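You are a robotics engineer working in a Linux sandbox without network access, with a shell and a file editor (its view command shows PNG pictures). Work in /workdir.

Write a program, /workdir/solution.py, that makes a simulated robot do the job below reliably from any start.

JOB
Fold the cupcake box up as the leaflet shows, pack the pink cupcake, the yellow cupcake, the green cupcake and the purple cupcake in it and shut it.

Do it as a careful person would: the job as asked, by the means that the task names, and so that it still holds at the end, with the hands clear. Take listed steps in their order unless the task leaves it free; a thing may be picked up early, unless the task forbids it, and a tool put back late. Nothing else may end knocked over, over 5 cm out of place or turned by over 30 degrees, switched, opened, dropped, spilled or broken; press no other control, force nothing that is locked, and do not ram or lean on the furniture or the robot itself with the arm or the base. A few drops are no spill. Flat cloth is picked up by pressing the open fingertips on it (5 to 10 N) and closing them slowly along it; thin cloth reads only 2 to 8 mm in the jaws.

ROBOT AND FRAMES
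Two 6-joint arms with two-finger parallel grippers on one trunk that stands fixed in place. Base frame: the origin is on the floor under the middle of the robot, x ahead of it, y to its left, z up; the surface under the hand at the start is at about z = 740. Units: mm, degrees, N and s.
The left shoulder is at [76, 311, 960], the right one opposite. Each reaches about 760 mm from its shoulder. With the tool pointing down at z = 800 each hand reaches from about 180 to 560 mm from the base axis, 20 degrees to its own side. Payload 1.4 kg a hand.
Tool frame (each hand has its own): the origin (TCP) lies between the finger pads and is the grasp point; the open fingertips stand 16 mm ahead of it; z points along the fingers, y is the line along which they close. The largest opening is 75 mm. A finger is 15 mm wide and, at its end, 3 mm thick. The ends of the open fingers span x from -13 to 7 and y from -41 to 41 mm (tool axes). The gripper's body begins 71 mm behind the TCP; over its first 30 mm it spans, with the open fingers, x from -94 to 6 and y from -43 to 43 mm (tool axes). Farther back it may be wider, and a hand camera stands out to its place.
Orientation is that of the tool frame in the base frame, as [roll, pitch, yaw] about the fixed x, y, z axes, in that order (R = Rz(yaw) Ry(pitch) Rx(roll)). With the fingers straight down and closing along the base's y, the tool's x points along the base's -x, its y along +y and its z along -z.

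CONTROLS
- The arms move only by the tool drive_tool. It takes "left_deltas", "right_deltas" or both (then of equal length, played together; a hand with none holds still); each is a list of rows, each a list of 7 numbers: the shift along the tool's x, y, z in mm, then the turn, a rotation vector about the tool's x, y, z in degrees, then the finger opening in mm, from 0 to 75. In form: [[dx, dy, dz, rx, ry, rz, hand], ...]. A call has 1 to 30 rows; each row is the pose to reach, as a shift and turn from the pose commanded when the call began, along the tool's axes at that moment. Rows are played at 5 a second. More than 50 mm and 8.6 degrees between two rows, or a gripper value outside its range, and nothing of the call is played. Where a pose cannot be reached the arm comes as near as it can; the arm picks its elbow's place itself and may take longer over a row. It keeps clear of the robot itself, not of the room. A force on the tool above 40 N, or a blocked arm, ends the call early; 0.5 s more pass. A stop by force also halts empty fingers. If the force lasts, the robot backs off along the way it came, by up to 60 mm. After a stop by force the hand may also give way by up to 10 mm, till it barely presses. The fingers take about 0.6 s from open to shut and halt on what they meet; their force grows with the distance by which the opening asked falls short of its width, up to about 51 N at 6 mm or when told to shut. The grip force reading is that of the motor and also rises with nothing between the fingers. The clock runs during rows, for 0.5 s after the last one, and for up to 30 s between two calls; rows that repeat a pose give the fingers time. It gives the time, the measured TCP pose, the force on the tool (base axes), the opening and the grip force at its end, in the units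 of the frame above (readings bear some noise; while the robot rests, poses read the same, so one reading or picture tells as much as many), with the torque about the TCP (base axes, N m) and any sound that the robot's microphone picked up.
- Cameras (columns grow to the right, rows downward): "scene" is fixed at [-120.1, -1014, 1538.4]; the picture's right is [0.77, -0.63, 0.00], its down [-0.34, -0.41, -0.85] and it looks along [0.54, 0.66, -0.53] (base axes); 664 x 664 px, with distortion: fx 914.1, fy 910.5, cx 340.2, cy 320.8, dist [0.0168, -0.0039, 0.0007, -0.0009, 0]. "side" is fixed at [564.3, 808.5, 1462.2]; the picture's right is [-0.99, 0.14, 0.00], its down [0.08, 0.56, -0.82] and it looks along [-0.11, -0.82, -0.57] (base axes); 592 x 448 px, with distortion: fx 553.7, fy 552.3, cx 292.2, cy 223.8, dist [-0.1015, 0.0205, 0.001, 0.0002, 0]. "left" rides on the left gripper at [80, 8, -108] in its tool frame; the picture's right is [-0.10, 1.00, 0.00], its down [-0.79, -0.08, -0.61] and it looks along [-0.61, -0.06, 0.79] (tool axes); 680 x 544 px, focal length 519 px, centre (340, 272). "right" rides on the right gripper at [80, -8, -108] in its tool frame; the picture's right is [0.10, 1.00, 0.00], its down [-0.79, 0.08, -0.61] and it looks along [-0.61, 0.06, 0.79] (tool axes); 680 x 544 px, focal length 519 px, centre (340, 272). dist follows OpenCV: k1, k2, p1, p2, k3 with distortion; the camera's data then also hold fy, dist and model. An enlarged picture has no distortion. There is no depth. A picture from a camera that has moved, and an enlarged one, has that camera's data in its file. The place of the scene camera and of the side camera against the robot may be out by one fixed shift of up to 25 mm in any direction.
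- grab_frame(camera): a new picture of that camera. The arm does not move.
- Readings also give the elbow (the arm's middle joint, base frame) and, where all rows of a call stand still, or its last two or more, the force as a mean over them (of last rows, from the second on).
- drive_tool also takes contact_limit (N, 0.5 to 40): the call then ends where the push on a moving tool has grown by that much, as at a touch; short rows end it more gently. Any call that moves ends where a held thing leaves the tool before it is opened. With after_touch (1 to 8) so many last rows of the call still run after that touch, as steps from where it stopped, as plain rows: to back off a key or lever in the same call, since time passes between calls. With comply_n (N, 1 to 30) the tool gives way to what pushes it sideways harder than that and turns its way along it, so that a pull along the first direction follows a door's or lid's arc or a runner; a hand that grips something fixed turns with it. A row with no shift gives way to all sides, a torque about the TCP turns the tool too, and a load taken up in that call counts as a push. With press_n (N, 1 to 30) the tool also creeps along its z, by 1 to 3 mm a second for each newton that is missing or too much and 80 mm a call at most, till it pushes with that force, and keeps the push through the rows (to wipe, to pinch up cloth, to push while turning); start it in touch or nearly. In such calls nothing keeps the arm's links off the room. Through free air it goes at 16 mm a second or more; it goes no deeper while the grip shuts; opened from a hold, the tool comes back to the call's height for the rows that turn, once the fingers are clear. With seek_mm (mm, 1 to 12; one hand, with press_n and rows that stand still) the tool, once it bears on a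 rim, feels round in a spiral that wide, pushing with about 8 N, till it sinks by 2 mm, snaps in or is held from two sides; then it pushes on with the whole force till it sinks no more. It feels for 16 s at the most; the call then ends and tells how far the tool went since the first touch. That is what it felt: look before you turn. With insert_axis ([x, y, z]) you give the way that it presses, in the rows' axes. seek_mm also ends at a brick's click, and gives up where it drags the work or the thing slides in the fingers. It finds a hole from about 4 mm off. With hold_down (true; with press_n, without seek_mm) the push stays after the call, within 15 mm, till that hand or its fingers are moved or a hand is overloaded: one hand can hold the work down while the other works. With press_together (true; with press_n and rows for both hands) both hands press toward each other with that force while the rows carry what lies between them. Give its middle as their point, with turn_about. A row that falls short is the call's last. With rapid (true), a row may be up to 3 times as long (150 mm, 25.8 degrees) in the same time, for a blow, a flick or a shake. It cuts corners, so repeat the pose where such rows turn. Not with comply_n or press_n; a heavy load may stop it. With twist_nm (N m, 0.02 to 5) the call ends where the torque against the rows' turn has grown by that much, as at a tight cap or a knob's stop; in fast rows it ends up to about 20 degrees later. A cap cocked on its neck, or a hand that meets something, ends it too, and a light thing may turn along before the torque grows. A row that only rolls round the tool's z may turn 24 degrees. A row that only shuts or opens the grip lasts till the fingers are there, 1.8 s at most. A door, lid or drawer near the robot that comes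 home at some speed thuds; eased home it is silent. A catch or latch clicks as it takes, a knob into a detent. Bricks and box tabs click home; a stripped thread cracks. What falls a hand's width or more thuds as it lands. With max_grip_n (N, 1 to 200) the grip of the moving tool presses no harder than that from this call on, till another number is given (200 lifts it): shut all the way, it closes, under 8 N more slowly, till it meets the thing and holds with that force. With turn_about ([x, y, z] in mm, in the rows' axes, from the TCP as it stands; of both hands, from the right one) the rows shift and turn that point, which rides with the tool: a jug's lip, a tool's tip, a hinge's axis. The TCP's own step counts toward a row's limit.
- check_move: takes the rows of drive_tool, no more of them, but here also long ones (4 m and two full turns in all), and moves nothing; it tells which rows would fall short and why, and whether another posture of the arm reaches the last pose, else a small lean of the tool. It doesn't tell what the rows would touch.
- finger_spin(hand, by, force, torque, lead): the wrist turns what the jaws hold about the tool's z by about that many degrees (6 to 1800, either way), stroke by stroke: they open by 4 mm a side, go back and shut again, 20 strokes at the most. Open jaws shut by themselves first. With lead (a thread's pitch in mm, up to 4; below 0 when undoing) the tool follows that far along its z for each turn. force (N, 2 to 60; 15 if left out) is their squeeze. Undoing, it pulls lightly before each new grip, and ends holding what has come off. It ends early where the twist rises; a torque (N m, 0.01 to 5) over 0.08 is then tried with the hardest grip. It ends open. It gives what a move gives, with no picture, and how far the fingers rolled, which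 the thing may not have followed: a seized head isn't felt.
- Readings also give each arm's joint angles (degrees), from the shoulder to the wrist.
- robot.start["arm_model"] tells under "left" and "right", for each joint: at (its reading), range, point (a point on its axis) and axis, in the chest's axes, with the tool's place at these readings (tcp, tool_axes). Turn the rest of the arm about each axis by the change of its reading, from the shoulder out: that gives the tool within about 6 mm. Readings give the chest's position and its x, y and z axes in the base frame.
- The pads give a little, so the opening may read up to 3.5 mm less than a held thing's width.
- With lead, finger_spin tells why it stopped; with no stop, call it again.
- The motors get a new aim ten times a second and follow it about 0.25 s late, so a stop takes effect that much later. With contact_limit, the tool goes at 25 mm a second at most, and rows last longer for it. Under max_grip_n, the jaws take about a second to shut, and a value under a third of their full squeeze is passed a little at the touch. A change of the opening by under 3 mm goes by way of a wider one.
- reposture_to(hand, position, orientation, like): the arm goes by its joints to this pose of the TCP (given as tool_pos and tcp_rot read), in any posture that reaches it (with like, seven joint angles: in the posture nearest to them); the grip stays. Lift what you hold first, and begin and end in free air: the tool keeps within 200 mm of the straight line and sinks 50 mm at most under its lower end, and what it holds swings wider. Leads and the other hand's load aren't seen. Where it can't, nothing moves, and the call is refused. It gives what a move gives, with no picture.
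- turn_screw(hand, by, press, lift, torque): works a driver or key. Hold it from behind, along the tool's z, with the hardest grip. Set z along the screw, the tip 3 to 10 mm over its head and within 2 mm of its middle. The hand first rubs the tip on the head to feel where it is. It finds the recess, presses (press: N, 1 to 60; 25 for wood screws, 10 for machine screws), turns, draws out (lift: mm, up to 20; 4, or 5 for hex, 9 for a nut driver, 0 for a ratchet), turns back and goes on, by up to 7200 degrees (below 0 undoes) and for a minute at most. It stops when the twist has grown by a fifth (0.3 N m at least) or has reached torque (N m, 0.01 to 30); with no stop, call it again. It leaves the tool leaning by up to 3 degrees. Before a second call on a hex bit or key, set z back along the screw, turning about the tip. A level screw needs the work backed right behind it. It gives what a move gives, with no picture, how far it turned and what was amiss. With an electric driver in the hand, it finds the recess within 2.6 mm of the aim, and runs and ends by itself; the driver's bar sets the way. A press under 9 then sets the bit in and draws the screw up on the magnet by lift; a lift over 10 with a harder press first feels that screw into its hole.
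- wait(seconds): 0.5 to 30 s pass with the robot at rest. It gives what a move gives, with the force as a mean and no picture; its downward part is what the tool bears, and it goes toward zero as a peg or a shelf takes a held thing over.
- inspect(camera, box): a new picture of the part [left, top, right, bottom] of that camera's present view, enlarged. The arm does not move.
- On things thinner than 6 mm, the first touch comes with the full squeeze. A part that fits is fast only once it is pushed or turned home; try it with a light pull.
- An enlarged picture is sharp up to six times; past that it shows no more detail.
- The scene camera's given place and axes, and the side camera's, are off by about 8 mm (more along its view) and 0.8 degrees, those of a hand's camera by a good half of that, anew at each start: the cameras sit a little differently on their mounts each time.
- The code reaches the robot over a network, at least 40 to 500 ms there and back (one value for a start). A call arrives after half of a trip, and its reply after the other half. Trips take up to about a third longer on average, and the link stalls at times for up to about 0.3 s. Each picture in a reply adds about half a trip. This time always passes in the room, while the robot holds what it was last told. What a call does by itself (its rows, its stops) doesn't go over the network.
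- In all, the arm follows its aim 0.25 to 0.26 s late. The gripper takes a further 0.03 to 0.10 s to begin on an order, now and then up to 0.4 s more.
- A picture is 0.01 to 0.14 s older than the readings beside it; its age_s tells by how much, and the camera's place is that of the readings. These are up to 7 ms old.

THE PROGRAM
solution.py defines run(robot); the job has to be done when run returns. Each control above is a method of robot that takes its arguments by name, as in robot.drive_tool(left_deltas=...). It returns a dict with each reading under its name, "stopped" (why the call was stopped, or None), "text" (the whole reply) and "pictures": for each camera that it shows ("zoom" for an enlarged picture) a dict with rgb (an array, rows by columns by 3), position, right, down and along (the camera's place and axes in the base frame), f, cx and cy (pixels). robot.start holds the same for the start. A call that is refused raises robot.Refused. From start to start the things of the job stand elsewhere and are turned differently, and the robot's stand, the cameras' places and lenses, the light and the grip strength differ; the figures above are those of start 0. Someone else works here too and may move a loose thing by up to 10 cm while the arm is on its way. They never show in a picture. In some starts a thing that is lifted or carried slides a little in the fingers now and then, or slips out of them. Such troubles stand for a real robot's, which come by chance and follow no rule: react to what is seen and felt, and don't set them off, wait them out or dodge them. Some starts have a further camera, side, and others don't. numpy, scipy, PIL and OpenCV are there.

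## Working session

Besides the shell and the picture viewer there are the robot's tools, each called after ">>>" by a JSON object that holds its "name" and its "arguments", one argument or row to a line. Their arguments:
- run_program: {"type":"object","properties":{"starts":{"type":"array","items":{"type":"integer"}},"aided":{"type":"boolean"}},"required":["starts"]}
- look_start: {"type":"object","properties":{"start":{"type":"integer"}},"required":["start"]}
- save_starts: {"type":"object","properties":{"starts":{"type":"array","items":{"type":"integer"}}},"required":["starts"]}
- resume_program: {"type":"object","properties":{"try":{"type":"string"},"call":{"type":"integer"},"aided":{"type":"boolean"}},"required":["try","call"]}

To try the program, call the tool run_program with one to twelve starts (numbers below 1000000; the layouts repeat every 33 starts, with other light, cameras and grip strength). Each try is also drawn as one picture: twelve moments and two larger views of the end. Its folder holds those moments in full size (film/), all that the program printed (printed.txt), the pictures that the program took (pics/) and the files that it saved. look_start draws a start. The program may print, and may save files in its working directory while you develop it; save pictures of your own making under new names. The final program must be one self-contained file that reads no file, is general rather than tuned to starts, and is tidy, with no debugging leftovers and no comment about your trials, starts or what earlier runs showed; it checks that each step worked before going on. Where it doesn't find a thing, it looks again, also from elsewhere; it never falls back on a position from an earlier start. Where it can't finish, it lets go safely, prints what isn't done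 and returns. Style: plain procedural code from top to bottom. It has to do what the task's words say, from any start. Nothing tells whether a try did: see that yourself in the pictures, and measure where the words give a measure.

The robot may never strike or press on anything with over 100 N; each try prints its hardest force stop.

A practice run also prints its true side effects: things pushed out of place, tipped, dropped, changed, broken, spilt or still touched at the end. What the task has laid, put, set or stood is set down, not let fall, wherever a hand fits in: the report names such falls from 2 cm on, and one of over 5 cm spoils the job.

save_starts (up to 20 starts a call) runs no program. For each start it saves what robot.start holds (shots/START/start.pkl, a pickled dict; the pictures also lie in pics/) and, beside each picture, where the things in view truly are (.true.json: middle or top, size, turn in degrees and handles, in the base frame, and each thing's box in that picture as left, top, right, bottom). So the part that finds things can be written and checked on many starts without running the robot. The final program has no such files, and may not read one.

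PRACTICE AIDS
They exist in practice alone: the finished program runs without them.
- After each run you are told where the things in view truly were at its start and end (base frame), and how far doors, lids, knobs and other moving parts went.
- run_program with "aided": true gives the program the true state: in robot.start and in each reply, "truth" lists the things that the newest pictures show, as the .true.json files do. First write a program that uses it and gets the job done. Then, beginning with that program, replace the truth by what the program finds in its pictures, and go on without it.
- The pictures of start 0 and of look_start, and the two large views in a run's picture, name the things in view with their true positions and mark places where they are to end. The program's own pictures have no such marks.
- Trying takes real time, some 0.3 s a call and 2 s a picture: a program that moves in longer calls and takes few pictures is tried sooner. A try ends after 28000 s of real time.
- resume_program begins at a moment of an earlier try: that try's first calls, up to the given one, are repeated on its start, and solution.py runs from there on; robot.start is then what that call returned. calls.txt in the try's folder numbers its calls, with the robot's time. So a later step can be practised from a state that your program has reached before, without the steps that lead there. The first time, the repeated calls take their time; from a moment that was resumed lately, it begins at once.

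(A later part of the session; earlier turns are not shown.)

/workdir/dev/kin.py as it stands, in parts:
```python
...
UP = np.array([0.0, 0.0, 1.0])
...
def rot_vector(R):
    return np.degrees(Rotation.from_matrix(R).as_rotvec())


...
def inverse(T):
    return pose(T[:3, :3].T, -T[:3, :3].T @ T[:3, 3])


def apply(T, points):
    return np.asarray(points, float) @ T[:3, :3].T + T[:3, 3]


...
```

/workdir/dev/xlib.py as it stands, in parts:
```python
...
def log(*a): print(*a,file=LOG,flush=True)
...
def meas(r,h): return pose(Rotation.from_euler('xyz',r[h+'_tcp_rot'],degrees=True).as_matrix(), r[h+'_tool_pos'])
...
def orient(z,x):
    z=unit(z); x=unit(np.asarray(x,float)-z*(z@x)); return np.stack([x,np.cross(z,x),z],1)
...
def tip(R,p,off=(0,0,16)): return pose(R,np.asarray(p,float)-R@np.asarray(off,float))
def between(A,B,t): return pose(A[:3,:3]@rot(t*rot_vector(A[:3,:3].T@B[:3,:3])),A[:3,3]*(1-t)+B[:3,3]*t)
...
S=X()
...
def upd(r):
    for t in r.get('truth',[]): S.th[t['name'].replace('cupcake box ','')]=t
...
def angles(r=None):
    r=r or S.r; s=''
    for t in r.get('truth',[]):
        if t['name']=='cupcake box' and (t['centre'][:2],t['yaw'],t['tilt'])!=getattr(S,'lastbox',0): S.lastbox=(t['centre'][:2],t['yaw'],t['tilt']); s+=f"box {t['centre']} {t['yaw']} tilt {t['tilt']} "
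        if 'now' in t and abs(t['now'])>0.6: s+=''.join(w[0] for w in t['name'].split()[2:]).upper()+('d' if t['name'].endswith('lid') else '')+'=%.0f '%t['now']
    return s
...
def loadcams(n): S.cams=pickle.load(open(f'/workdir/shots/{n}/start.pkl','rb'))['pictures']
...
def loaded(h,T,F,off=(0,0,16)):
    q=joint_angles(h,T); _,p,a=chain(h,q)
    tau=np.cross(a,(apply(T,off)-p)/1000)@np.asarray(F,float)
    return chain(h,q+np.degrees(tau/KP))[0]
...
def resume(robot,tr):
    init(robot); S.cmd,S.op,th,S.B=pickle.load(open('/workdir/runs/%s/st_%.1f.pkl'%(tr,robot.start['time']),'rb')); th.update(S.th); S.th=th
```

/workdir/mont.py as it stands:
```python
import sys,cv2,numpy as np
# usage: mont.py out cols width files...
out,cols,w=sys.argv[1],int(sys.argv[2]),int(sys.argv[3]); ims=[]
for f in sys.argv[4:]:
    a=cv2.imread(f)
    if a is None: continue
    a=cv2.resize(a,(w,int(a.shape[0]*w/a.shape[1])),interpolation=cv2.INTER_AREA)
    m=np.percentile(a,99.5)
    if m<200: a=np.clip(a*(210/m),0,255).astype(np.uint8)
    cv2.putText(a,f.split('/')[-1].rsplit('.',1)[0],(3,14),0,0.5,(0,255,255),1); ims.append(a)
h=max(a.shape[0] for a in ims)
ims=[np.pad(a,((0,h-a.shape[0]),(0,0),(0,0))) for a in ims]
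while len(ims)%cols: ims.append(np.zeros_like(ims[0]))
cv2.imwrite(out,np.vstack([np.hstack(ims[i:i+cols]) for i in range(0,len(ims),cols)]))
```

```bash
cd /workdir; ls; cat dev/kin.py
```

```text
dev
geo.py
mk.sh
mont.py
pics
runs
shots
sl.sh
solution.py
start0
summ.py
topv.py
import math
import numpy as np
import cv2
from scipy.spatial.transform import Rotation

TABLE_Z = 740.0
UP = np.array([0.0, 0.0, 1.0])
SIDE = {"left": 1.0, "right": -1.0}


def unit(v):
    v = np.asarray(v, float)
    return v / np.linalg.norm(v)


def rot(vector):
    """Rotation matrix of a rotation vector given in degrees."""
    return cv2.Rodrigues(np.radians(np.asarray(vector, float)))[0]


def rot_vector(R):
    return np.degrees(Rotation.from_matrix(R).as_rotvec())


def pose(R, p):
    T = np.eye(4)
    T[:3, :3] = R
    T[:3, 3] = p
    return T


def inverse(T):
    return pose(T[:3, :3].T, -T[:3, :3].T @ T[:3, 3])


def apply(T, points):
    return np.asarray(points, float) @ T[:3, :3].T + T[:3, 3]


def wrap(angle):
    return (angle + 180.0) % 360.0 - 180.0


LOW = np.array([-148.0, -88.0, 2.0, -88.0, 2.0, -118.0])
HIGH = np.array([173.0, 118.0, 175.0, 88.0, 178.0, 118.0])


def joint_angles(hand, T):
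    """The six joint angles that put the tool at T (elbow up), or None when it is out of reach."""
    s = SIDE[hand]
    x, z = T[:3, 0], T[:3, 2]
    w = T[:3, 3] - 166.2 * z - 44.2 * x - np.array([60.0, 300.0 * s, 960.0])
    azimuth = math.atan2(w[1], w[0])
    radial = np.array([math.cos(azimuth), math.sin(azimuth), 0.0])
    lateral = np.array([-radial[1], radial[0], 0.0])
    pitch = math.atan2(z @ radial, z[2]) % (2 * math.pi)
    r = math.hypot(w[0], w[1]) - 20.0 - 74.0 * math.sin(pitch)
    h = w[2] - 74.0 * math.cos(pitch)
    c = (r * r + h * h - 264.0 ** 2 - 252.2 ** 2) / (2 * 264.0 * 252.2)
    if abs(c) > 1:
        return None
    elbow = math.acos(c)
    shoulder = math.atan2(r, h) - math.atan2(252.2 * math.sin(elbow), 264.0 + 252.2 * math.cos(elbow))
    elbow += math.radians(13.75)
    swing = math.asin(max(-1.0, min(1.0, z @ lateral)))
    x0 = math.cos(pitch) * radial - math.sin(pitch) * UP
    roll = math.atan2(x @ np.cross(z, x0), x @ x0)
    q = np.degrees([-s * azimuth, shoulder, elbow, pitch - shoulder - elbow, s * swing, -s * roll])
    q[4] += 90.0
    return q


def joint_margin(hand, T):
    """Degrees to the nearest joint limit or to the stretched elbow; negative when out of reach."""
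    q = joint_angles(hand, T)
    if q is None:
        return -90.0
    return min((q - LOW).min(), (HIGH - q).min(), q[2] - 25.0)


def chain(hand, q):
    """Tool pose for these joint angles, with a point on each joint's axis and the axes."""
    s = SIDE[hand]
    azimuth = math.radians(-s * q[0])
    radial = np.array([math.cos(azimuth), math.sin(azimuth), 0.0])
    lateral = np.array([-radial[1], radial[0], 0.0])

    def leaning(angle):
        return radial * math.sin(math.radians(angle)) + UP * math.cos(math.radians(angle))

    pitch = q[1] + q[2] + q[3]
    base = np.array([60.0, 300.0 * s, 960.0])
    shoulder = base + 20.0 * radial
    elbow = shoulder + 264.0 * leaning(q[1])
    wrist = elbow + 252.2 * leaning(q[1] + q[2] - 13.75)
    swivel = wrist + 74.0 * leaning(pitch)
    x0 = leaning(pitch + 90.0)
    swing = math.radians(s * (q[4] - 90.0))
    z = leaning(pitch) * math.cos(swing) + lateral * math.sin(swing)
    y0 = lateral * math.cos(swing) - leaning(pitch) * math.sin(swing)
    roll = math.radians(-s * q[5])
    x = x0 * math.cos(roll) + y0 * math.sin(roll)
    y = y0 * math.cos(roll) - x0 * math.sin(roll)
    T = pose(np.stack([x, y, z], 1), swivel + 166.2 * z + 44.2 * x)
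    return (T, np.array([base, shoulder, elbow, wrist, swivel, swivel]),
            np.array([-s * UP, lateral, lateral, lateral, -s * x0, -s * z]))
```

```bash
cd /workdir; cat dev/xlib.py; cat dev/e3.py; cat mk.sh sl.sh
```

```text
import time, pickle
np.set_printoptions(precision=1, suppress=True, linewidth=200)
LOG=open('log.txt','w')
def log(*a): print(*a,file=LOG,flush=True)
def save(name,rgb): cv2.imwrite(name+'.jpg',np.ascontiguousarray(rgb[...,::-1]),[1,92])
def meas(r,h): return pose(Rotation.from_euler('xyz',r[h+'_tcp_rot'],degrees=True).as_matrix(), r[h+'_tool_pos'])
def project(c,P):
    d=np.asarray(P,float)-c['position']; z=d@c['along']
    return np.stack([c['f']*(d@c['right'])/z+c['cx'],c.get('fy',c['f'])*(d@c['down'])/z+c['cy']],-1)
def orient(z,x):
    z=unit(z); x=unit(np.asarray(x,float)-z*(z@x)); return np.stack([x,np.cross(z,x),z],1)
def az(a): return np.array([math.cos(math.radians(a)),math.sin(math.radians(a)),0])
def tilted(a,t): return az(a)*math.sin(math.radians(t))-UP*math.cos(math.radians(t))
def tip(R,p,off=(0,0,16)): return pose(R,np.asarray(p,float)-R@np.asarray(off,float))
def between(A,B,t): return pose(A[:3,:3]@rot(t*rot_vector(A[:3,:3].T@B[:3,:3])),A[:3,3]*(1-t)+B[:3,3]*t)
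class X: pass
S=X()
def init(robot):
    S.robot=robot; S.r=robot.start
    S.cmd={h:meas(S.r,h) for h in SIDE}; S.op={h:min(75,max(0,S.r[h+'_opening'])) for h in SIDE}; S.n=0; S.th={}
    upd(S.r)
def upd(r):
    for t in r.get('truth',[]): S.th[t['name'].replace('cupcake box ','')]=t
def boxT():
    b=S.th['cupcake box']; return pose(rot([0,0,b['yaw']]),[*b['centre'][:2],740])
def angles(r=None):
    r=r or S.r; s=''
    for t in r.get('truth',[]):
        if t['name']=='cupcake box' and (t['centre'][:2],t['yaw'],t['tilt'])!=getattr(S,'lastbox',0): S.lastbox=(t['centre'][:2],t['yaw'],t['tilt']); s+=f"box {t['centre']} {t['yaw']} tilt {t['tilt']} "
        if 'now' in t and abs(t['now'])>0.6: s+=''.join(w[0] for w in t['name'].split()[2:]).upper()+('d' if t['name'].endswith('lid') else '')+'=%.0f '%t['now']
    return s
def go(h,Ts,op=None,step=30,turn=7,hold=0,tag='',**k):
    if isinstance(Ts,np.ndarray) and Ts.ndim==2: Ts=[Ts]
    ops=op if isinstance(op,(list,tuple,np.ndarray)) else [S.op[h] if op is None else op]*len(Ts)
    path=[]; A=S.cmd[h]
    for B,o in zip(Ts,ops):
        n=int(max(np.linalg.norm(B[:3,3]-A[:3,3])/step,np.linalg.norm(rot_vector(A[:3,:3].T@B[:3,:3]))/turn)+0.999) or 1
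        path+=[(between(A,B,(i+1)/n),o) for i in range(n)]; A=B
    path+=[path[-1]]*hold
    while path:
        part,path=path[:30],path[30:]
        if len(part)>20 and np.linalg.norm(rot_vector(S.cmd[h][:3,:3].T@part[20][0][:3,:3]))>100: part,path=part[:20],part[20:]+path
        rows=[]
        for T,o in part:
            D=inverse(S.cmd[h])@T; rows.append([float(v) for v in (*D[:3,3],*rot_vector(D[:3,:3]),o)])
        kk=dict(k); hh=getattr(S,'holding',None)
        if hh and hh!=h: kk[hh+'_deltas']=[[0,0,0,0,0,0,float(S.op[hh])]]*len(rows)
        r=S.r=S.robot.drive_tool(**{h+'_deltas':rows},**kk); upd(r); M=meas(r,h); S.op[h]=part[-1][1]
        if r['stopped'] and 'in row' in r['stopped']:
            i=int(r['stopped'].split('in row')[1].split()[0].strip(':,'))-1
            A=part[i-1][0] if i else S.cmd[h]; B=part[i][0]; d=B[:3,3]-A[:3,3]
            t=float((M[:3,3]-A[:3,3])@d/max(d@d,1e-6)); S.cmd[h]=between(A,B,t); S.op[h]=part[i][1]
            break
        S.cmd[h]=part[-1][0].copy()
    T=S.cmd[h]
    o='left' if h=='right' else 'right'
    odd=[l for l in r['text'].split('\n') if not l.startswith(('left_','right_','time','chest')) and 'joints allow' not in l and 'changed by as much' not in l]
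    if odd: log('   ODD',odd)
    if getattr(S,'both',0) and tag is not None: log('      other',apply(inverse(S.B)@meas(r,o),[0,0,16]),S.B[:3,:3].T@r[o+'_wrist_force'],'own',S.B[:3,:3].T@r[h+'_wrist_force'])
    pickle.dump((S.cmd,S.op,S.th,getattr(S,'B',None)),open('st_%.1f.pkl'%r['time'],'wb'))
    try: F=felt(h)[0]
    except Exception: F=None
    Bi=inverse(S.B) if hasattr(S,'B') else np.eye(4)
    if tag is not None: log(tag,h[0],'t%.0f'%r['time'],apply(Bi@M,[0,0,16]),'F',None if F is None else Bi[:3,:3]@F,'op',r[h+'_opening'],(r['stopped'] or '')[:70],angles(),[l for l in r['text'].split('\n') if 'sound' in l or 'click' in l or 'hear' in l] or '')
    return r
def shift(h,d,**k):
    T=S.cmd[h].copy(); T[:3,3]+=d; return go(h,T,**k)
def snap(cam,P=None,half=130,name=None):
    S.n+=1
    if P is None: r=S.robot.grab_frame(camera=cam); p=r['pictures'][cam]
    else:
        c=S.cams[cam]; u=project(c,P); hh=half*c['f']/np.linalg.norm(np.asarray(P)-c['position'])
        H,W=c['rgb'].shape[:2]; u=np.clip(u,hh,[W-hh,H-hh])
        r=S.robot.inspect(camera=cam,box=[int(u[0]-hh),int(u[1]-hh),int(u[0]+hh),int(u[1]+hh)]); p=r['pictures']['zoom']
    save(name or f's{S.n:02d}',p['rgb']); upd(r); log('snap',S.n,cam,angles(r)); return p
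def loadcams(n): S.cams=pickle.load(open(f'/workdir/shots/{n}/start.pkl','rb'))['pictures']
KP=np.array([80,80,80,10,10,10.])
def loaded(h,T,F,off=(0,0,16)):
    q=joint_angles(h,T); _,p,a=chain(h,q)
    tau=np.cross(a,(apply(T,off)-p)/1000)@np.asarray(F,float)
    return chain(h,q+np.degrees(tau/KP))[0]
def felt(h,off=(0,0,16)):
    M=meas(S.r,h); q=joint_angles(h,M); _,p,a=chain(h,q); dq=joint_angles(h,S.cmd[h])-q
    J=np.cross(a,(apply(M,off)-p)/1000); w=1/np.array([.5,.5,.5,.1,.1,.1])
    return np.linalg.lstsq(J*w[:,None],np.radians(dq)*KP*w,rcond=None)[0],dq
def chk(h,T):
    m=joint_margin(h,T)
    if m<1: raise RuntimeError(f'reach {h} {m} {T[:3,3]} {joint_angles(h,T)}')
    return T
def ask(h,T):
    D=inverse(S.cmd[h])@T
    t=S.robot.check_move(**{h+'_deltas':[[float(v) for v in (*D[:3,3],*rot_vector(D[:3,:3]),S.op[h])]]})['text']
    if 'every row' not in t: log('CHECK',T[:3,3],t)
    return 'every row' in t

def resume(robot,tr):
    init(robot); S.cmd,S.op,th,S.B=pickle.load(open('/workdir/runs/%s/st_%.1f.pkl'%(tr,robot.start['time']),'rb')); th.update(S.th); S.th=th
def run(robot):
    resume(robot,'013_start12'); loadcams(12); B=S.B; b=lambda *p: apply(B,p); d=lambda *v: B[:3,:3]@np.array(v,float)
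    R=orient(-UP*math.cos(math.radians(15))+d(-1,0,0)*math.sin(math.radians(15)),d(0,1,0)); z0=7.1; r=53
    P=lambda x,z,fx,fz: loaded('right',tip(R,b(x,0,z0+z)),d(fx,0,fz))
    go('right',[P(130,0,-f,0) for f in (7,8,9,10,11)])
    for a in (2,5,10,15,20,25,30,35,40,50):
        c,s=math.cos(math.radians(a)),math.sin(math.radians(a)); fr=11; ft=min(4.5,a*.6+1)
        go('right',P(76.5+r*c,r*s,-fr*c-ft*s,-fr*s+ft*c),hold=1)
        if a>10 and S.th['right side']['now']<3: return
    snap('right')
    go('right',[P(76.5+r*c,r*s,0,0),P(150,45,0,0)],hold=1)
    r=robot.wait(seconds=5); log(angles(r))
#!/bin/bash
cd /workdir; cat dev/kin.py dev/xlib.py "$@" > solution.py
#!/bin/bash
cd /workdir; d=$(ls -d runs/* | tail -1); cat $d/log.txt | sed 's/stopped in row.*tool ch[a-z ]*/STOP/; s/box \[//; s/\.0\b//g; s/  */ /g; s/tilt 0 //; s/, /,/g; s/\[ /[/g' | cut -c1-${1:-170}
```

```bash
cd /workdir; ls start0 start0/pics pics runs runs/015_start12; cat dev/e2.py
```

```text
pics:
m.png
m0.png
m1.png
top.png

runs:
002_start0
003_start0
004_start0
005_start0
006_start9
007_start19
008_start19
009_start12
010_start12
011_start12
012_start12
013_start12
014_start12
015_start12

runs/015_start12:
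calls.txt
film
film.png
log.txt
printed.txt
solution.py
st_20.8.pkl
st_21.7.pkl
st_22.7.pkl
st_23.7.pkl
st_24.7.pkl

start0:
pics

start0/pics:
000_left.json
000_left.png
000_right.json
000_right.png
000_scene.json
000_scene.png
000_side.json
000_side.png
def run(robot):
    init(robot); loadcams(12); B=S.B=boxT(); b=lambda *p: apply(B,p); d=lambda *v: B[:3,:3]@np.array(v,float)
    go('left',pose(orient(-UP,az(180)),[350,150,950]),op=0,tag=None)
    RL=orient(tilted(-60,25),az(180))
    go('left',chk('left',tip(RL,b(-40,-30,30))),tag=None)
    shift('left',[0,0,-70],contact_limit=4,tag=None); T=meas(S.r,'left')
    TL=T
    go('right',pose(orient(-UP,d(0,1,0)),[330,-200,900]),op=0,tag=None)
    for tilt in (15,):
        R=orient(-UP*math.cos(math.radians(tilt))+d(-1,0,0)*math.sin(math.radians(tilt)),d(0,1,0))
        T=tip(R,b(141,0,25)); ask('right',T); go('right',chk('right',T),tag=None)
        S.both=1
        shift('right',[0,0,-70],contact_limit=4); z0=apply(inverse(B)@meas(S.r,'right'),[0,0,16])[2]
        go('left',[loaded('left',TL,[0,0,-f]) for f in (5,10,15,20,25)],hold=2)
        P=lambda x,z,fx,fz: loaded('right',tip(R,b(x,0,z0+z)),d(fx,0,fz))
        go('right',[P(x,0,-1,-1) for x in (140,137,134,131,128)],hold=1)
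        go('right',[P(131,0,-f,-1) for f in (2,3,4,5,6)],hold=1); S.both=0
        x0=apply(inverse(B)@meas(S.r,'right'),[0,0,16])[0]
        for fz in (1,2,3,4,5,6,7):
            go('right',P(x0,0,-6,fz),hold=1)
            if S.th['right side']['now']>5: break
        snap('right')
        if S.th['right side']['now']<5: return
        for a in range(20,130,10):
            c,s=math.cos(math.radians(a)),math.sin(math.radians(a)); r=x0-76.5
            go('right',P(76.5+r*c,r*s,-4*c-2*s,-4*s+2*c),hold=1)
        snap('right')
```

View /workdir/start0/pics/000_scene.png

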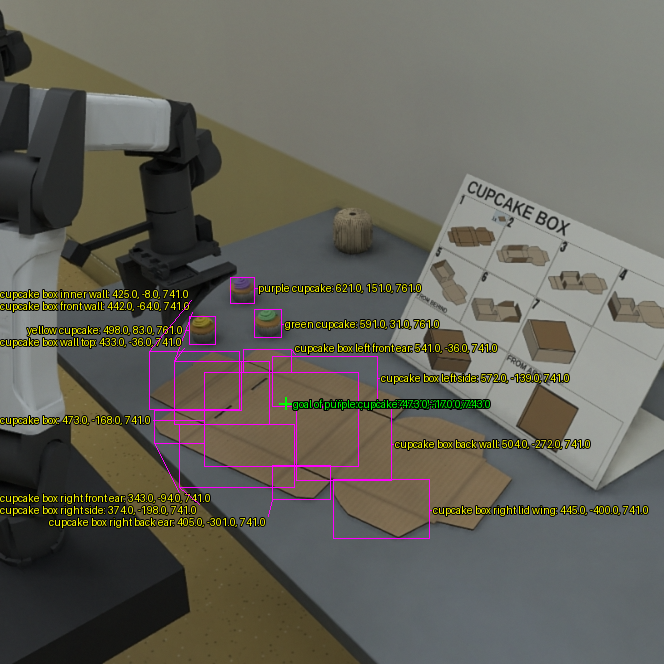

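```bash
cd /workdir; for d in runs/00[2-5]*; do echo $d; ls $d $d/pics 2>/dev/null | tr '\n' ' '; echo; done; cat shots/12/pics/000_scene.true.json | head -c 3000
```

```text
runs/002_start0
runs/002_start0: calls.txt film film.png pics printed.txt solution.py z0.png z1.png z2.png z3.png z4.png z5.png z6.png  runs/002_start0/pics: 000_left.json 000_left.png 000_right.json 000_right.png 000_scene.json 000_scene.png 000_side.json 000_side.png 001_zoom.json 001_zoom.png 002_zoom.json 002_zoom.png 003_zoom.json 003_zoom.png 004_zoom.json 004_zoom.png 005_zoom.json 005_zoom.png 006_zoom.json 006_zoom.png 007_zoom.json 007_zoom.png 
runs/003_start0
runs/003_start0: calls.txt film film.png pics printed.txt r.jpg solution.py  runs/003_start0/pics: 000_left.json 000_left.png 000_right.json 000_right.png 000_scene.json 000_scene.png 000_side.json 000_side.png 034_right.json 034_right.png 
runs/004_start0
runs/004_start0: calls.txt film film.png pics printed.txt solution.py  runs/004_start0/pics: 000_left.json 000_left.png 000_right.json 000_right.png 000_scene.json 000_scene.png 000_side.json 000_side.png 003_zoom.json 003_zoom.png 
runs/005_start0
runs/005_start0: calls.txt film film.png g.pkl g1.jpg g2.jpg g3.jpg g4.jpg h2.jpg h4.jpg pics printed.txt solution.py  runs/005_start0/pics: 000_left.json 000_left.png 000_right.json 000_right.png 000_scene.json 000_scene.png 000_side.json 000_side.png 003_zoom.json 003_zoom.png 004_zoom.json 004_zoom.png 005_right.json 005_right.png 009_zoom.json 009_zoom.png 010_zoom.json 010_zoom.png 011_right.json 011_right.png 
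{"time_s": 0.0, "things": [{"name": "cupcake box", "centre": [460.0, -31.0, 741.0], "size": [153.0, 163.0, 3.0], "yaw": -169.0, "tilt": 0, "foot_top_z": [740.0, 743.0], "box": [304, 322, 428, 409]}, {"name": "pink cupcake", "centre": [489.0, 248.0, 761.0], "size": [43.0, 43.0, 43.0], "yaw": -169.0, "tilt": 0, "foot_top_z": [740.0, 783.0], "box": [308, 259, 325, 281]}, {"name": "cupcake box inside", "top": [460.0, -33.0, 743.0], "size": [126.0, 126.0], "yaw": -169.0}, {"name": "yellow cupcake", "centre": [649.0, 124.0, 761.0], "size": [43.0, 43.0, 43.0], "yaw": 170.0, "tilt": 0, "foot_top_z": [740.0, 783.0], "box": [402, 271, 423, 293]}, {"name": "green cupcake", "centre": [346.0, 222.0, 761.0], "size": [43.0, 43.0, 43.0], "yaw": 104.0, "tilt": 0, "foot_top_z": [740.0, 783.0], "box": [247, 284, 257, 306]}, {"name": "purple cupcake", "centre": [311.0, 138.0, 761.0], "size": [43.0, 43.0, 43.0], "yaw": -167.0, "tilt": 0, "foot_top_z": [740.0, 783.0], "box": [243, 312, 265, 336]}, {"name": "cupcake box right side", "centre": [359.0, -50.0, 741.0], "moves": "turns", "axis": [-0.19, 0.98, 0.0], "pivot": [385.0, -45.0, 741.0], "now": -0.0, "shut_open": [90.0, 0.0], "box": [280, 355, 357, 423]}, {"name": "cupcake box right front ear", "centre": [339.0, 55.0, 741.0], "handles": [[339.0, 78.0, 741.0]], "moves": "turns", "axis": [0.98, 0.19, 0.0], "pivot": [343.0, 26.0, 741.0], "now": -0.0, "shut_open": [90.0, 0.0], "box": [268, 338, 303, 367]}, {"name": "cupcake box right back ear", "centre": [379.0, -156.0, 741.0], "handles": [[387.0, -177.0, 741.0]], "moves": "turns", "axis": [-0.98, -0.19, 0.0], "pivot": [373.0, -127.0, 741.0], "now": 0.0, "shut_open": [90.0, 0.0], "box": [332, 409, 379, 445]}, {"name": "cupcake box front wall", "centre": [440.0, 75.0, 741.0], "moves": "turns",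 "axis": [0.98, 0.19, 0.0], "pivot": [445.0, 49.0, 741.0], "now": -0.0, "shut_open": [90.0, 0.0], "box": [287, 308, 370, 354]}, {"name": "cupcake box wall top", "centre": [434.0, 105.0, 741.0], "moves": "turns", "axis": [0.98, 0.19, 0.0], "pivot": [435.0, 101.0, 741.0], "now": -0.0, "shut_open": [90.0, 0.0], "box": [287, 307, 352, 337]}, {"name": "cupcake box inner wall", "centre": [428.0, 134.0, 741.0], "handles": [[425.0, 151.0, 741.0]], "moves": "turns", "axis": [0.98, 0.19, 0.0], "pivot": [433.0, 108.0, 741.0], "now": -0.0, "shut_open": [90.0, 0.0], "box": [275, 295, 350, 336]}, {"name": "cupcake box back wall", "centre": [480.0, -137.0, 741.0], "moves": "turns", "axis": [-0.98, -0.19, 0.0], "pivot": [475.0, -111.0, 741.0], "now": -0.0, "shut_open": [90.0, 0.0], "box": [358, 370, 449, 431]}, {"name": "cupcake box right lid wing", "centre": [409.0, -259.0, 741.0], "handles": [[395.0, -274.0, 741.0]], "moves": "turns", "axis": [-0.19, 0.98, 0.0], "pivot": [429.0, -252.0, 741.0], "now": 0.0, "shut_open": [90.0, 0.0], "box": [377, 431, 446, 503]}, {"name": "cupcake box left side", "centre": [561.0, -12.0, 741.0], "moves": "turns", "axis": [0.19, -0.98, 0.0], "pivot": [535.0, -17.0,
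```

```bash
cd /workdir; python3 -c "
from PIL import Image
import glob
for f in sorted(glob.glob('runs/002_start0/z*.png')): print(f, Image.open(f).size)
"; python3 mont.py pics/m.png 3 520 runs/002_start0/z*.png
```

```text
runs/002_start0/z0.png (664, 664)
runs/002_start0/z1.png (664, 664)
runs/002_start0/z2.png (664, 664)
runs/002_start0/z3.png (664, 664)
runs/002_start0/z4.png (664, 664)
runs/002_start0/z5.png (664, 664)
runs/002_start0/z6.png (664, 664)
```

View /workdir/pics/m.png

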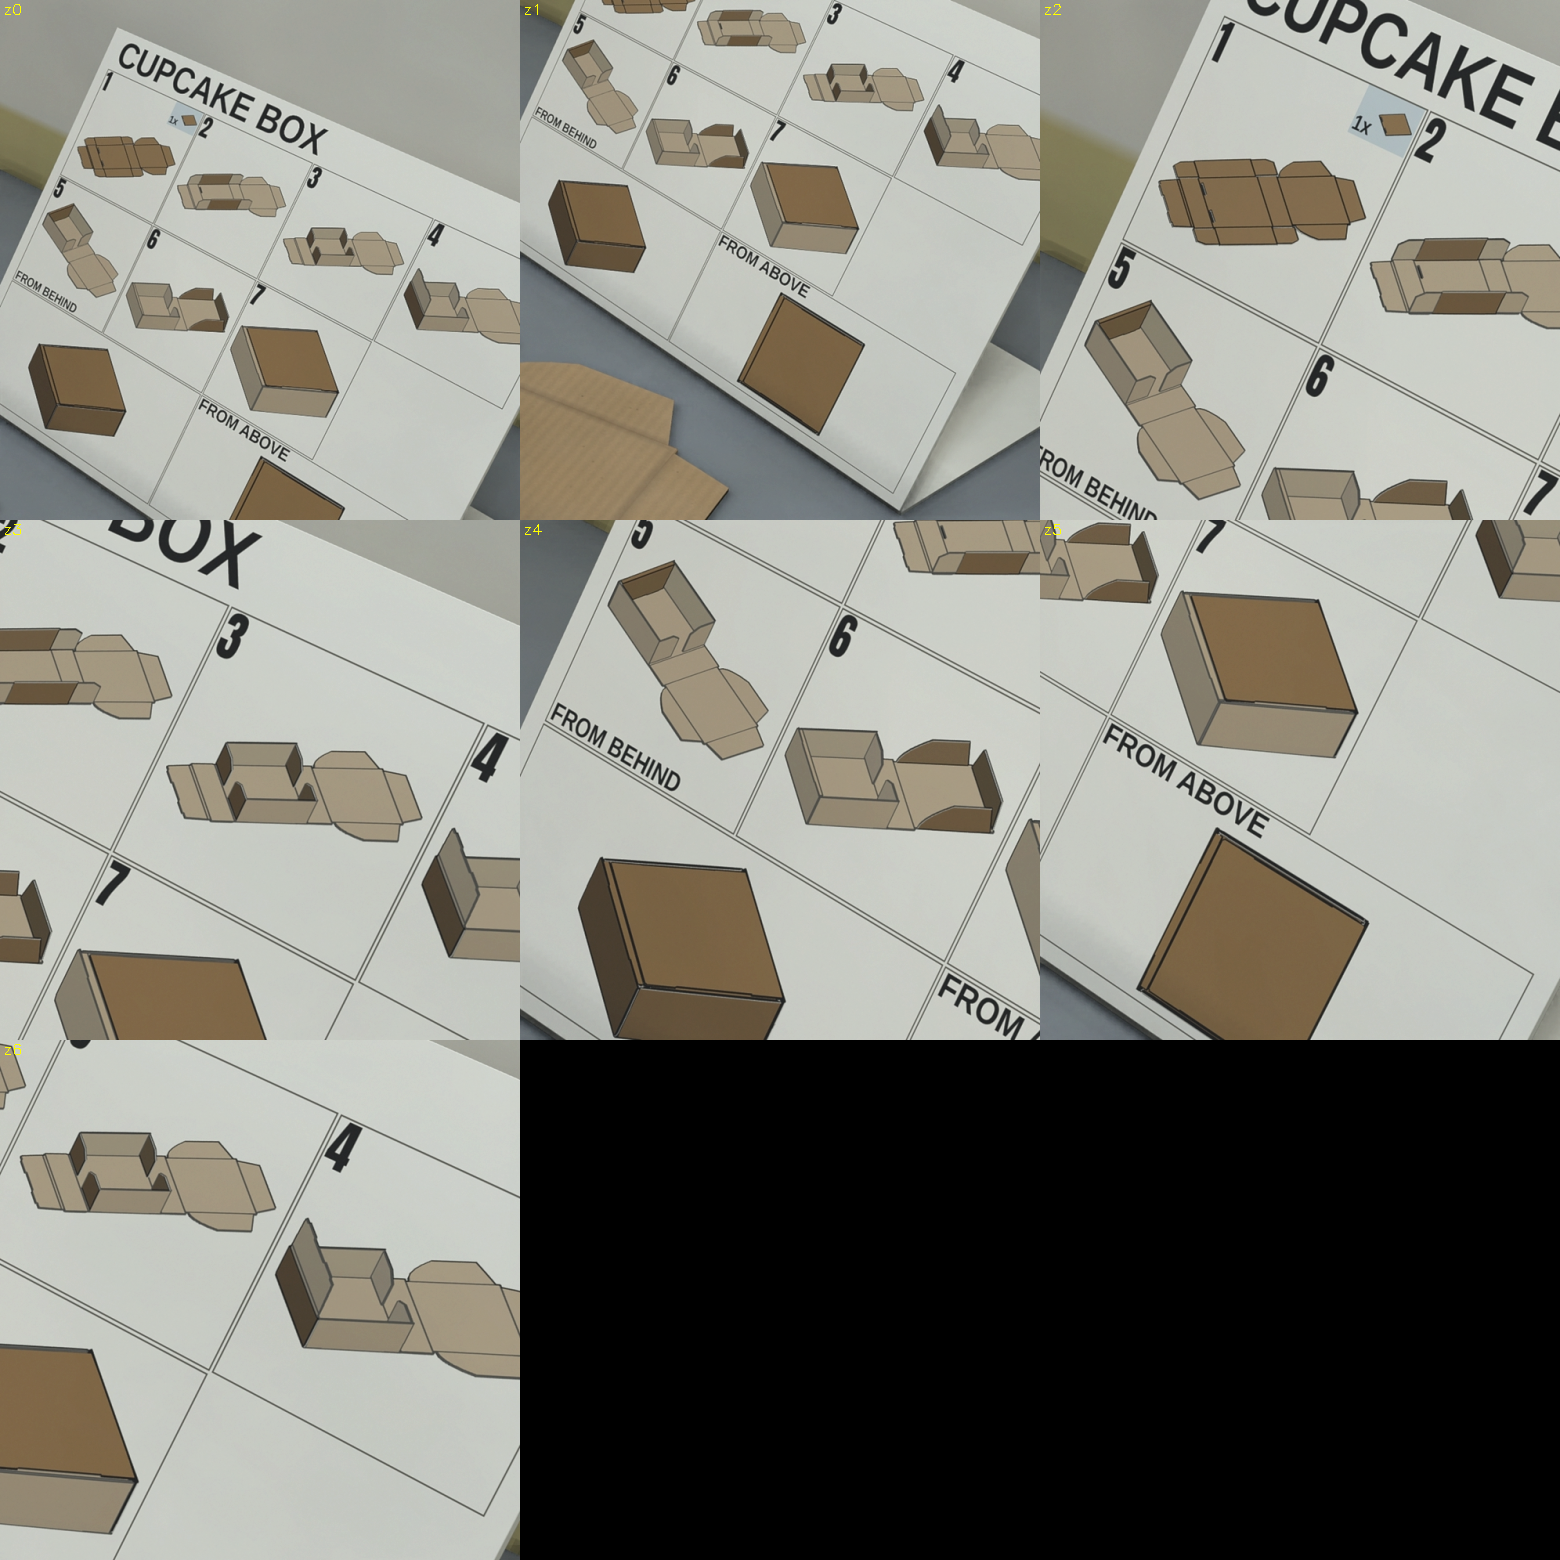

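```bash
cd /workdir; cat runs/013_start12/log.txt | cut -c1-170; echo; cat runs/015_start12/log.txt | cut -c1-170; cat runs/013_start12/calls.txt | cut -c1-100
```

```text
      other [-41.1 -30.    2.1] [-0.8 -0.  -0.8] own [ 1.1 -0.4  1. ]
 r t14 [140.3  -0.9   7.1] F [0.3 0.1 0.2] op 0.2 stopped in row 2 (right hand): the force on the tool changed by as muc box [460.0, -31.0, 741.0] -169.0 tilt 0  
      other [140.2  -0.7   7.1] [-0.9  0.1  0.3] own [ 0.9 -0.5 24.7]
 l t16 [-37.9 -37.8  -4.8] F [  0.4   0.1 -24.2] op 0.0   
      other [-37.9 -37.8  -4.8] [ 0.9  0.2 23.8] own [2.5 0.  0.8]
 r t17 [131.1  -0.1   6.8] F [-1.5  0.2 -1.6] op 0.2   
      other [-38.  -37.7  -4.8] [ 1.3 -1.  24.6] own [5.1 0.4 0.2]
 r t19 [129.7   1.    7.9] F [-5.8 -0.1 -1.1] op 0.2  box [461.0, -31.0, 741.0] -169.0 tilt 0  
 r t20 [129.4   1.1   8.2] F [-6.  -0.   0.5] op 0.2   
 r t21 [129.1   1.2   8.7] F [-6.2 -0.1  1.2] op 0.2  RS=1  
 r t22 [128.8   1.3   9.4] F [-6.4 -0.1  1.7] op 0.2  RS=1  
 r t23 [128.7   1.4   9.7] F [-6.4 -0.2  2.5] op 0.2  RS=2  
 r t24 [128.3   1.4  10.3] F [-6.5 -0.3  3.1] op 0.2  RS=2  
 r t25 [127.7   2.   11.4] F [-6.6 -0.4  3.5] op 0.2  RS=3  
 r t26 [127.6   2.3  12.6] F [-6.9 -0.4  3.8] op 0.2  RS=4  
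snap 1 right RS=4 

 r t21 [120.9   5.7  11.1] F [-9.3 -1.2 -0. ] op 0.2  box [467.0, -31.0, 741.0] -168.0 tilt 0 RS=2  
 r t22 [118.9   6.5  12.6] F [-9.  -1.5  2.3] op 0.2  box [468.0, -31.0, 741.0] -167.0 tilt 0 RS=4  
 r t23 [116.8   7.7  15.7] F [-8.5 -1.8  3.9] op 0.2  box [470.0, -30.0, 741.0] -167.0 tilt 0 RS=6  
 r t24 [116.2   7.8  19.1] F [-8.5 -1.9  4.1] op 0.2  box [471.0, -30.0, 741.0] -167.0 tilt 0 RS=10  
 r t25 [ 56.5 -21.9  57.5] F [-0.1  0.2  2.1] op 0.2   
1 1.4 s drive_tool
2 3.8 s drive_tool
3 6.2 s drive_tool
4 9.8 s drive_tool
5 9.8 s check_move
6 11.8 s drive_tool
7 13.7 s drive_tool
8 15.6 s drive_tool
9 17.4 s drive_tool
10 19.2 s drive_tool
11 20.2 s drive_tool
12 21.1 s drive_tool
13 22.1 s drive_tool
14 23.1 s drive_tool
15 24.1 s drive_tool
16 25.1 s drive_tool
17 26.0 s drive_tool
18 26.1 s grab_frame
```

```bash
cd /workdir; cat >> dev/xlib.py <<'EOF'
def go2(paths,ops=None,step=40,turn=7.5,hold=0,tag='',**k):
    """paths: hand -> list of poses (same length)"""
    ops=ops or {}; hs=list(paths); N=len(paths[hs[0]]); path={h:[] for h in hs}; A={h:S.cmd[h] for h in hs}
    for i in range(N):
        n=max(int(max(np.linalg.norm(paths[h][i][:3,3]-A[h][:3,3])/step,np.linalg.norm(rot_vector(A[h][:3,:3].T@paths[h][i][:3,:3]))/turn)+0.999) for h in hs) or 1
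        for h in hs:
            o=ops.get(h,S.op[h]); o=o[i] if isinstance(o,(list,tuple,np.ndarray)) else o
            path[h]+=[(between(A[h],paths[h][i],(j+1)/n),o) for j in range(n)]; A[h]=paths[h][i]
    for h in hs: path[h]+=[path[h][-1]]*hold
    for s in range(0,len(path[hs[0]]),30):
        kk=dict(k)
        for h in hs:
            kk[h+'_deltas']=[[float(v) for v in (*(inverse(S.cmd[h])@T)[:3,3],*rot_vector((inverse(S.cmd[h])@T)[:3,:3]),o)] for T,o in path[h][s:s+30]]
        r=S.r=S.robot.drive_tool(**kk); upd(r)
        for h in hs: S.cmd[h],S.op[h]=path[h][s:s+30][-1]
        if r['stopped']: log('STOP',r['stopped']); raise RuntimeError(r['stopped'])
    odd=[l for l in r['text'].split('\n') if not l.startswith(('left_','right_','time','chest')) and 'joints allow' not in l]
    if odd: log('   ODD',odd)
    pickle.dump((S.cmd,S.op,S.th,getattr(S,'B',None)),open('st_%.1f.pkl'%r['time'],'wb'))
    Bi=inverse(S.B)
    if tag is not None: log(tag,'t%.0f'%r['time'],*[x for h in hs for x in (h[0],apply(Bi@meas(r,h),[0,0,16]),'F',-Bi[:3,:3]@r[h+'_wrist_force'],'%.1f'%r[h+'_opening'])],angles())
    return r
EOF
cat > dev/e4.py <<'EOF'
def run(robot):
    resume(robot,'013_start12'); loadcams(12); B=S.B; b=lambda *p: apply(B,p); d=lambda *v: B[:3,:3]@np.array(v,float)
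    R=orient(-UP*math.cos(math.radians(15))+d(-1,0,0)*math.sin(math.radians(15)),d(0,1,0)); z0=7.1; r=53
    TL=meas(S.r,'left')
    P=lambda x,z,fx,fz: loaded('right',tip(R,b(x,0,z0+z)),d(fx,0,fz))
    H=lambda fx: loaded('left',TL,d(fx,0,-28))
    go2({'right':[P(130,0,-f,-2) for f in (4,7,10,12)],'left':[H(f) for f in (3,6,9,11)]},hold=1)
    Rs=[];Ls=[]
    for a in (3,12,25,40,55,70,85):
        c,s=math.cos(math.radians(a)),math.sin(math.radians(a)); fr=12; ft=4.5
        Rs.append(P(76.5+r*c,r*s,-fr*c-ft*s,-fr*s+ft*c)); Ls.append(H(fr*c+ft*s-1))
    go2({'right':Rs,'left':Ls})
    go2({'right':[P(76.5+r*c,r*s+5,0,0),P(110,80,0,0)],'left':[H(0),H(0)]},hold=1)
    r=robot.wait(seconds=5); log(angles(r))
EOF
./mk.sh dev/e4.py
```

```text
(no output)
```

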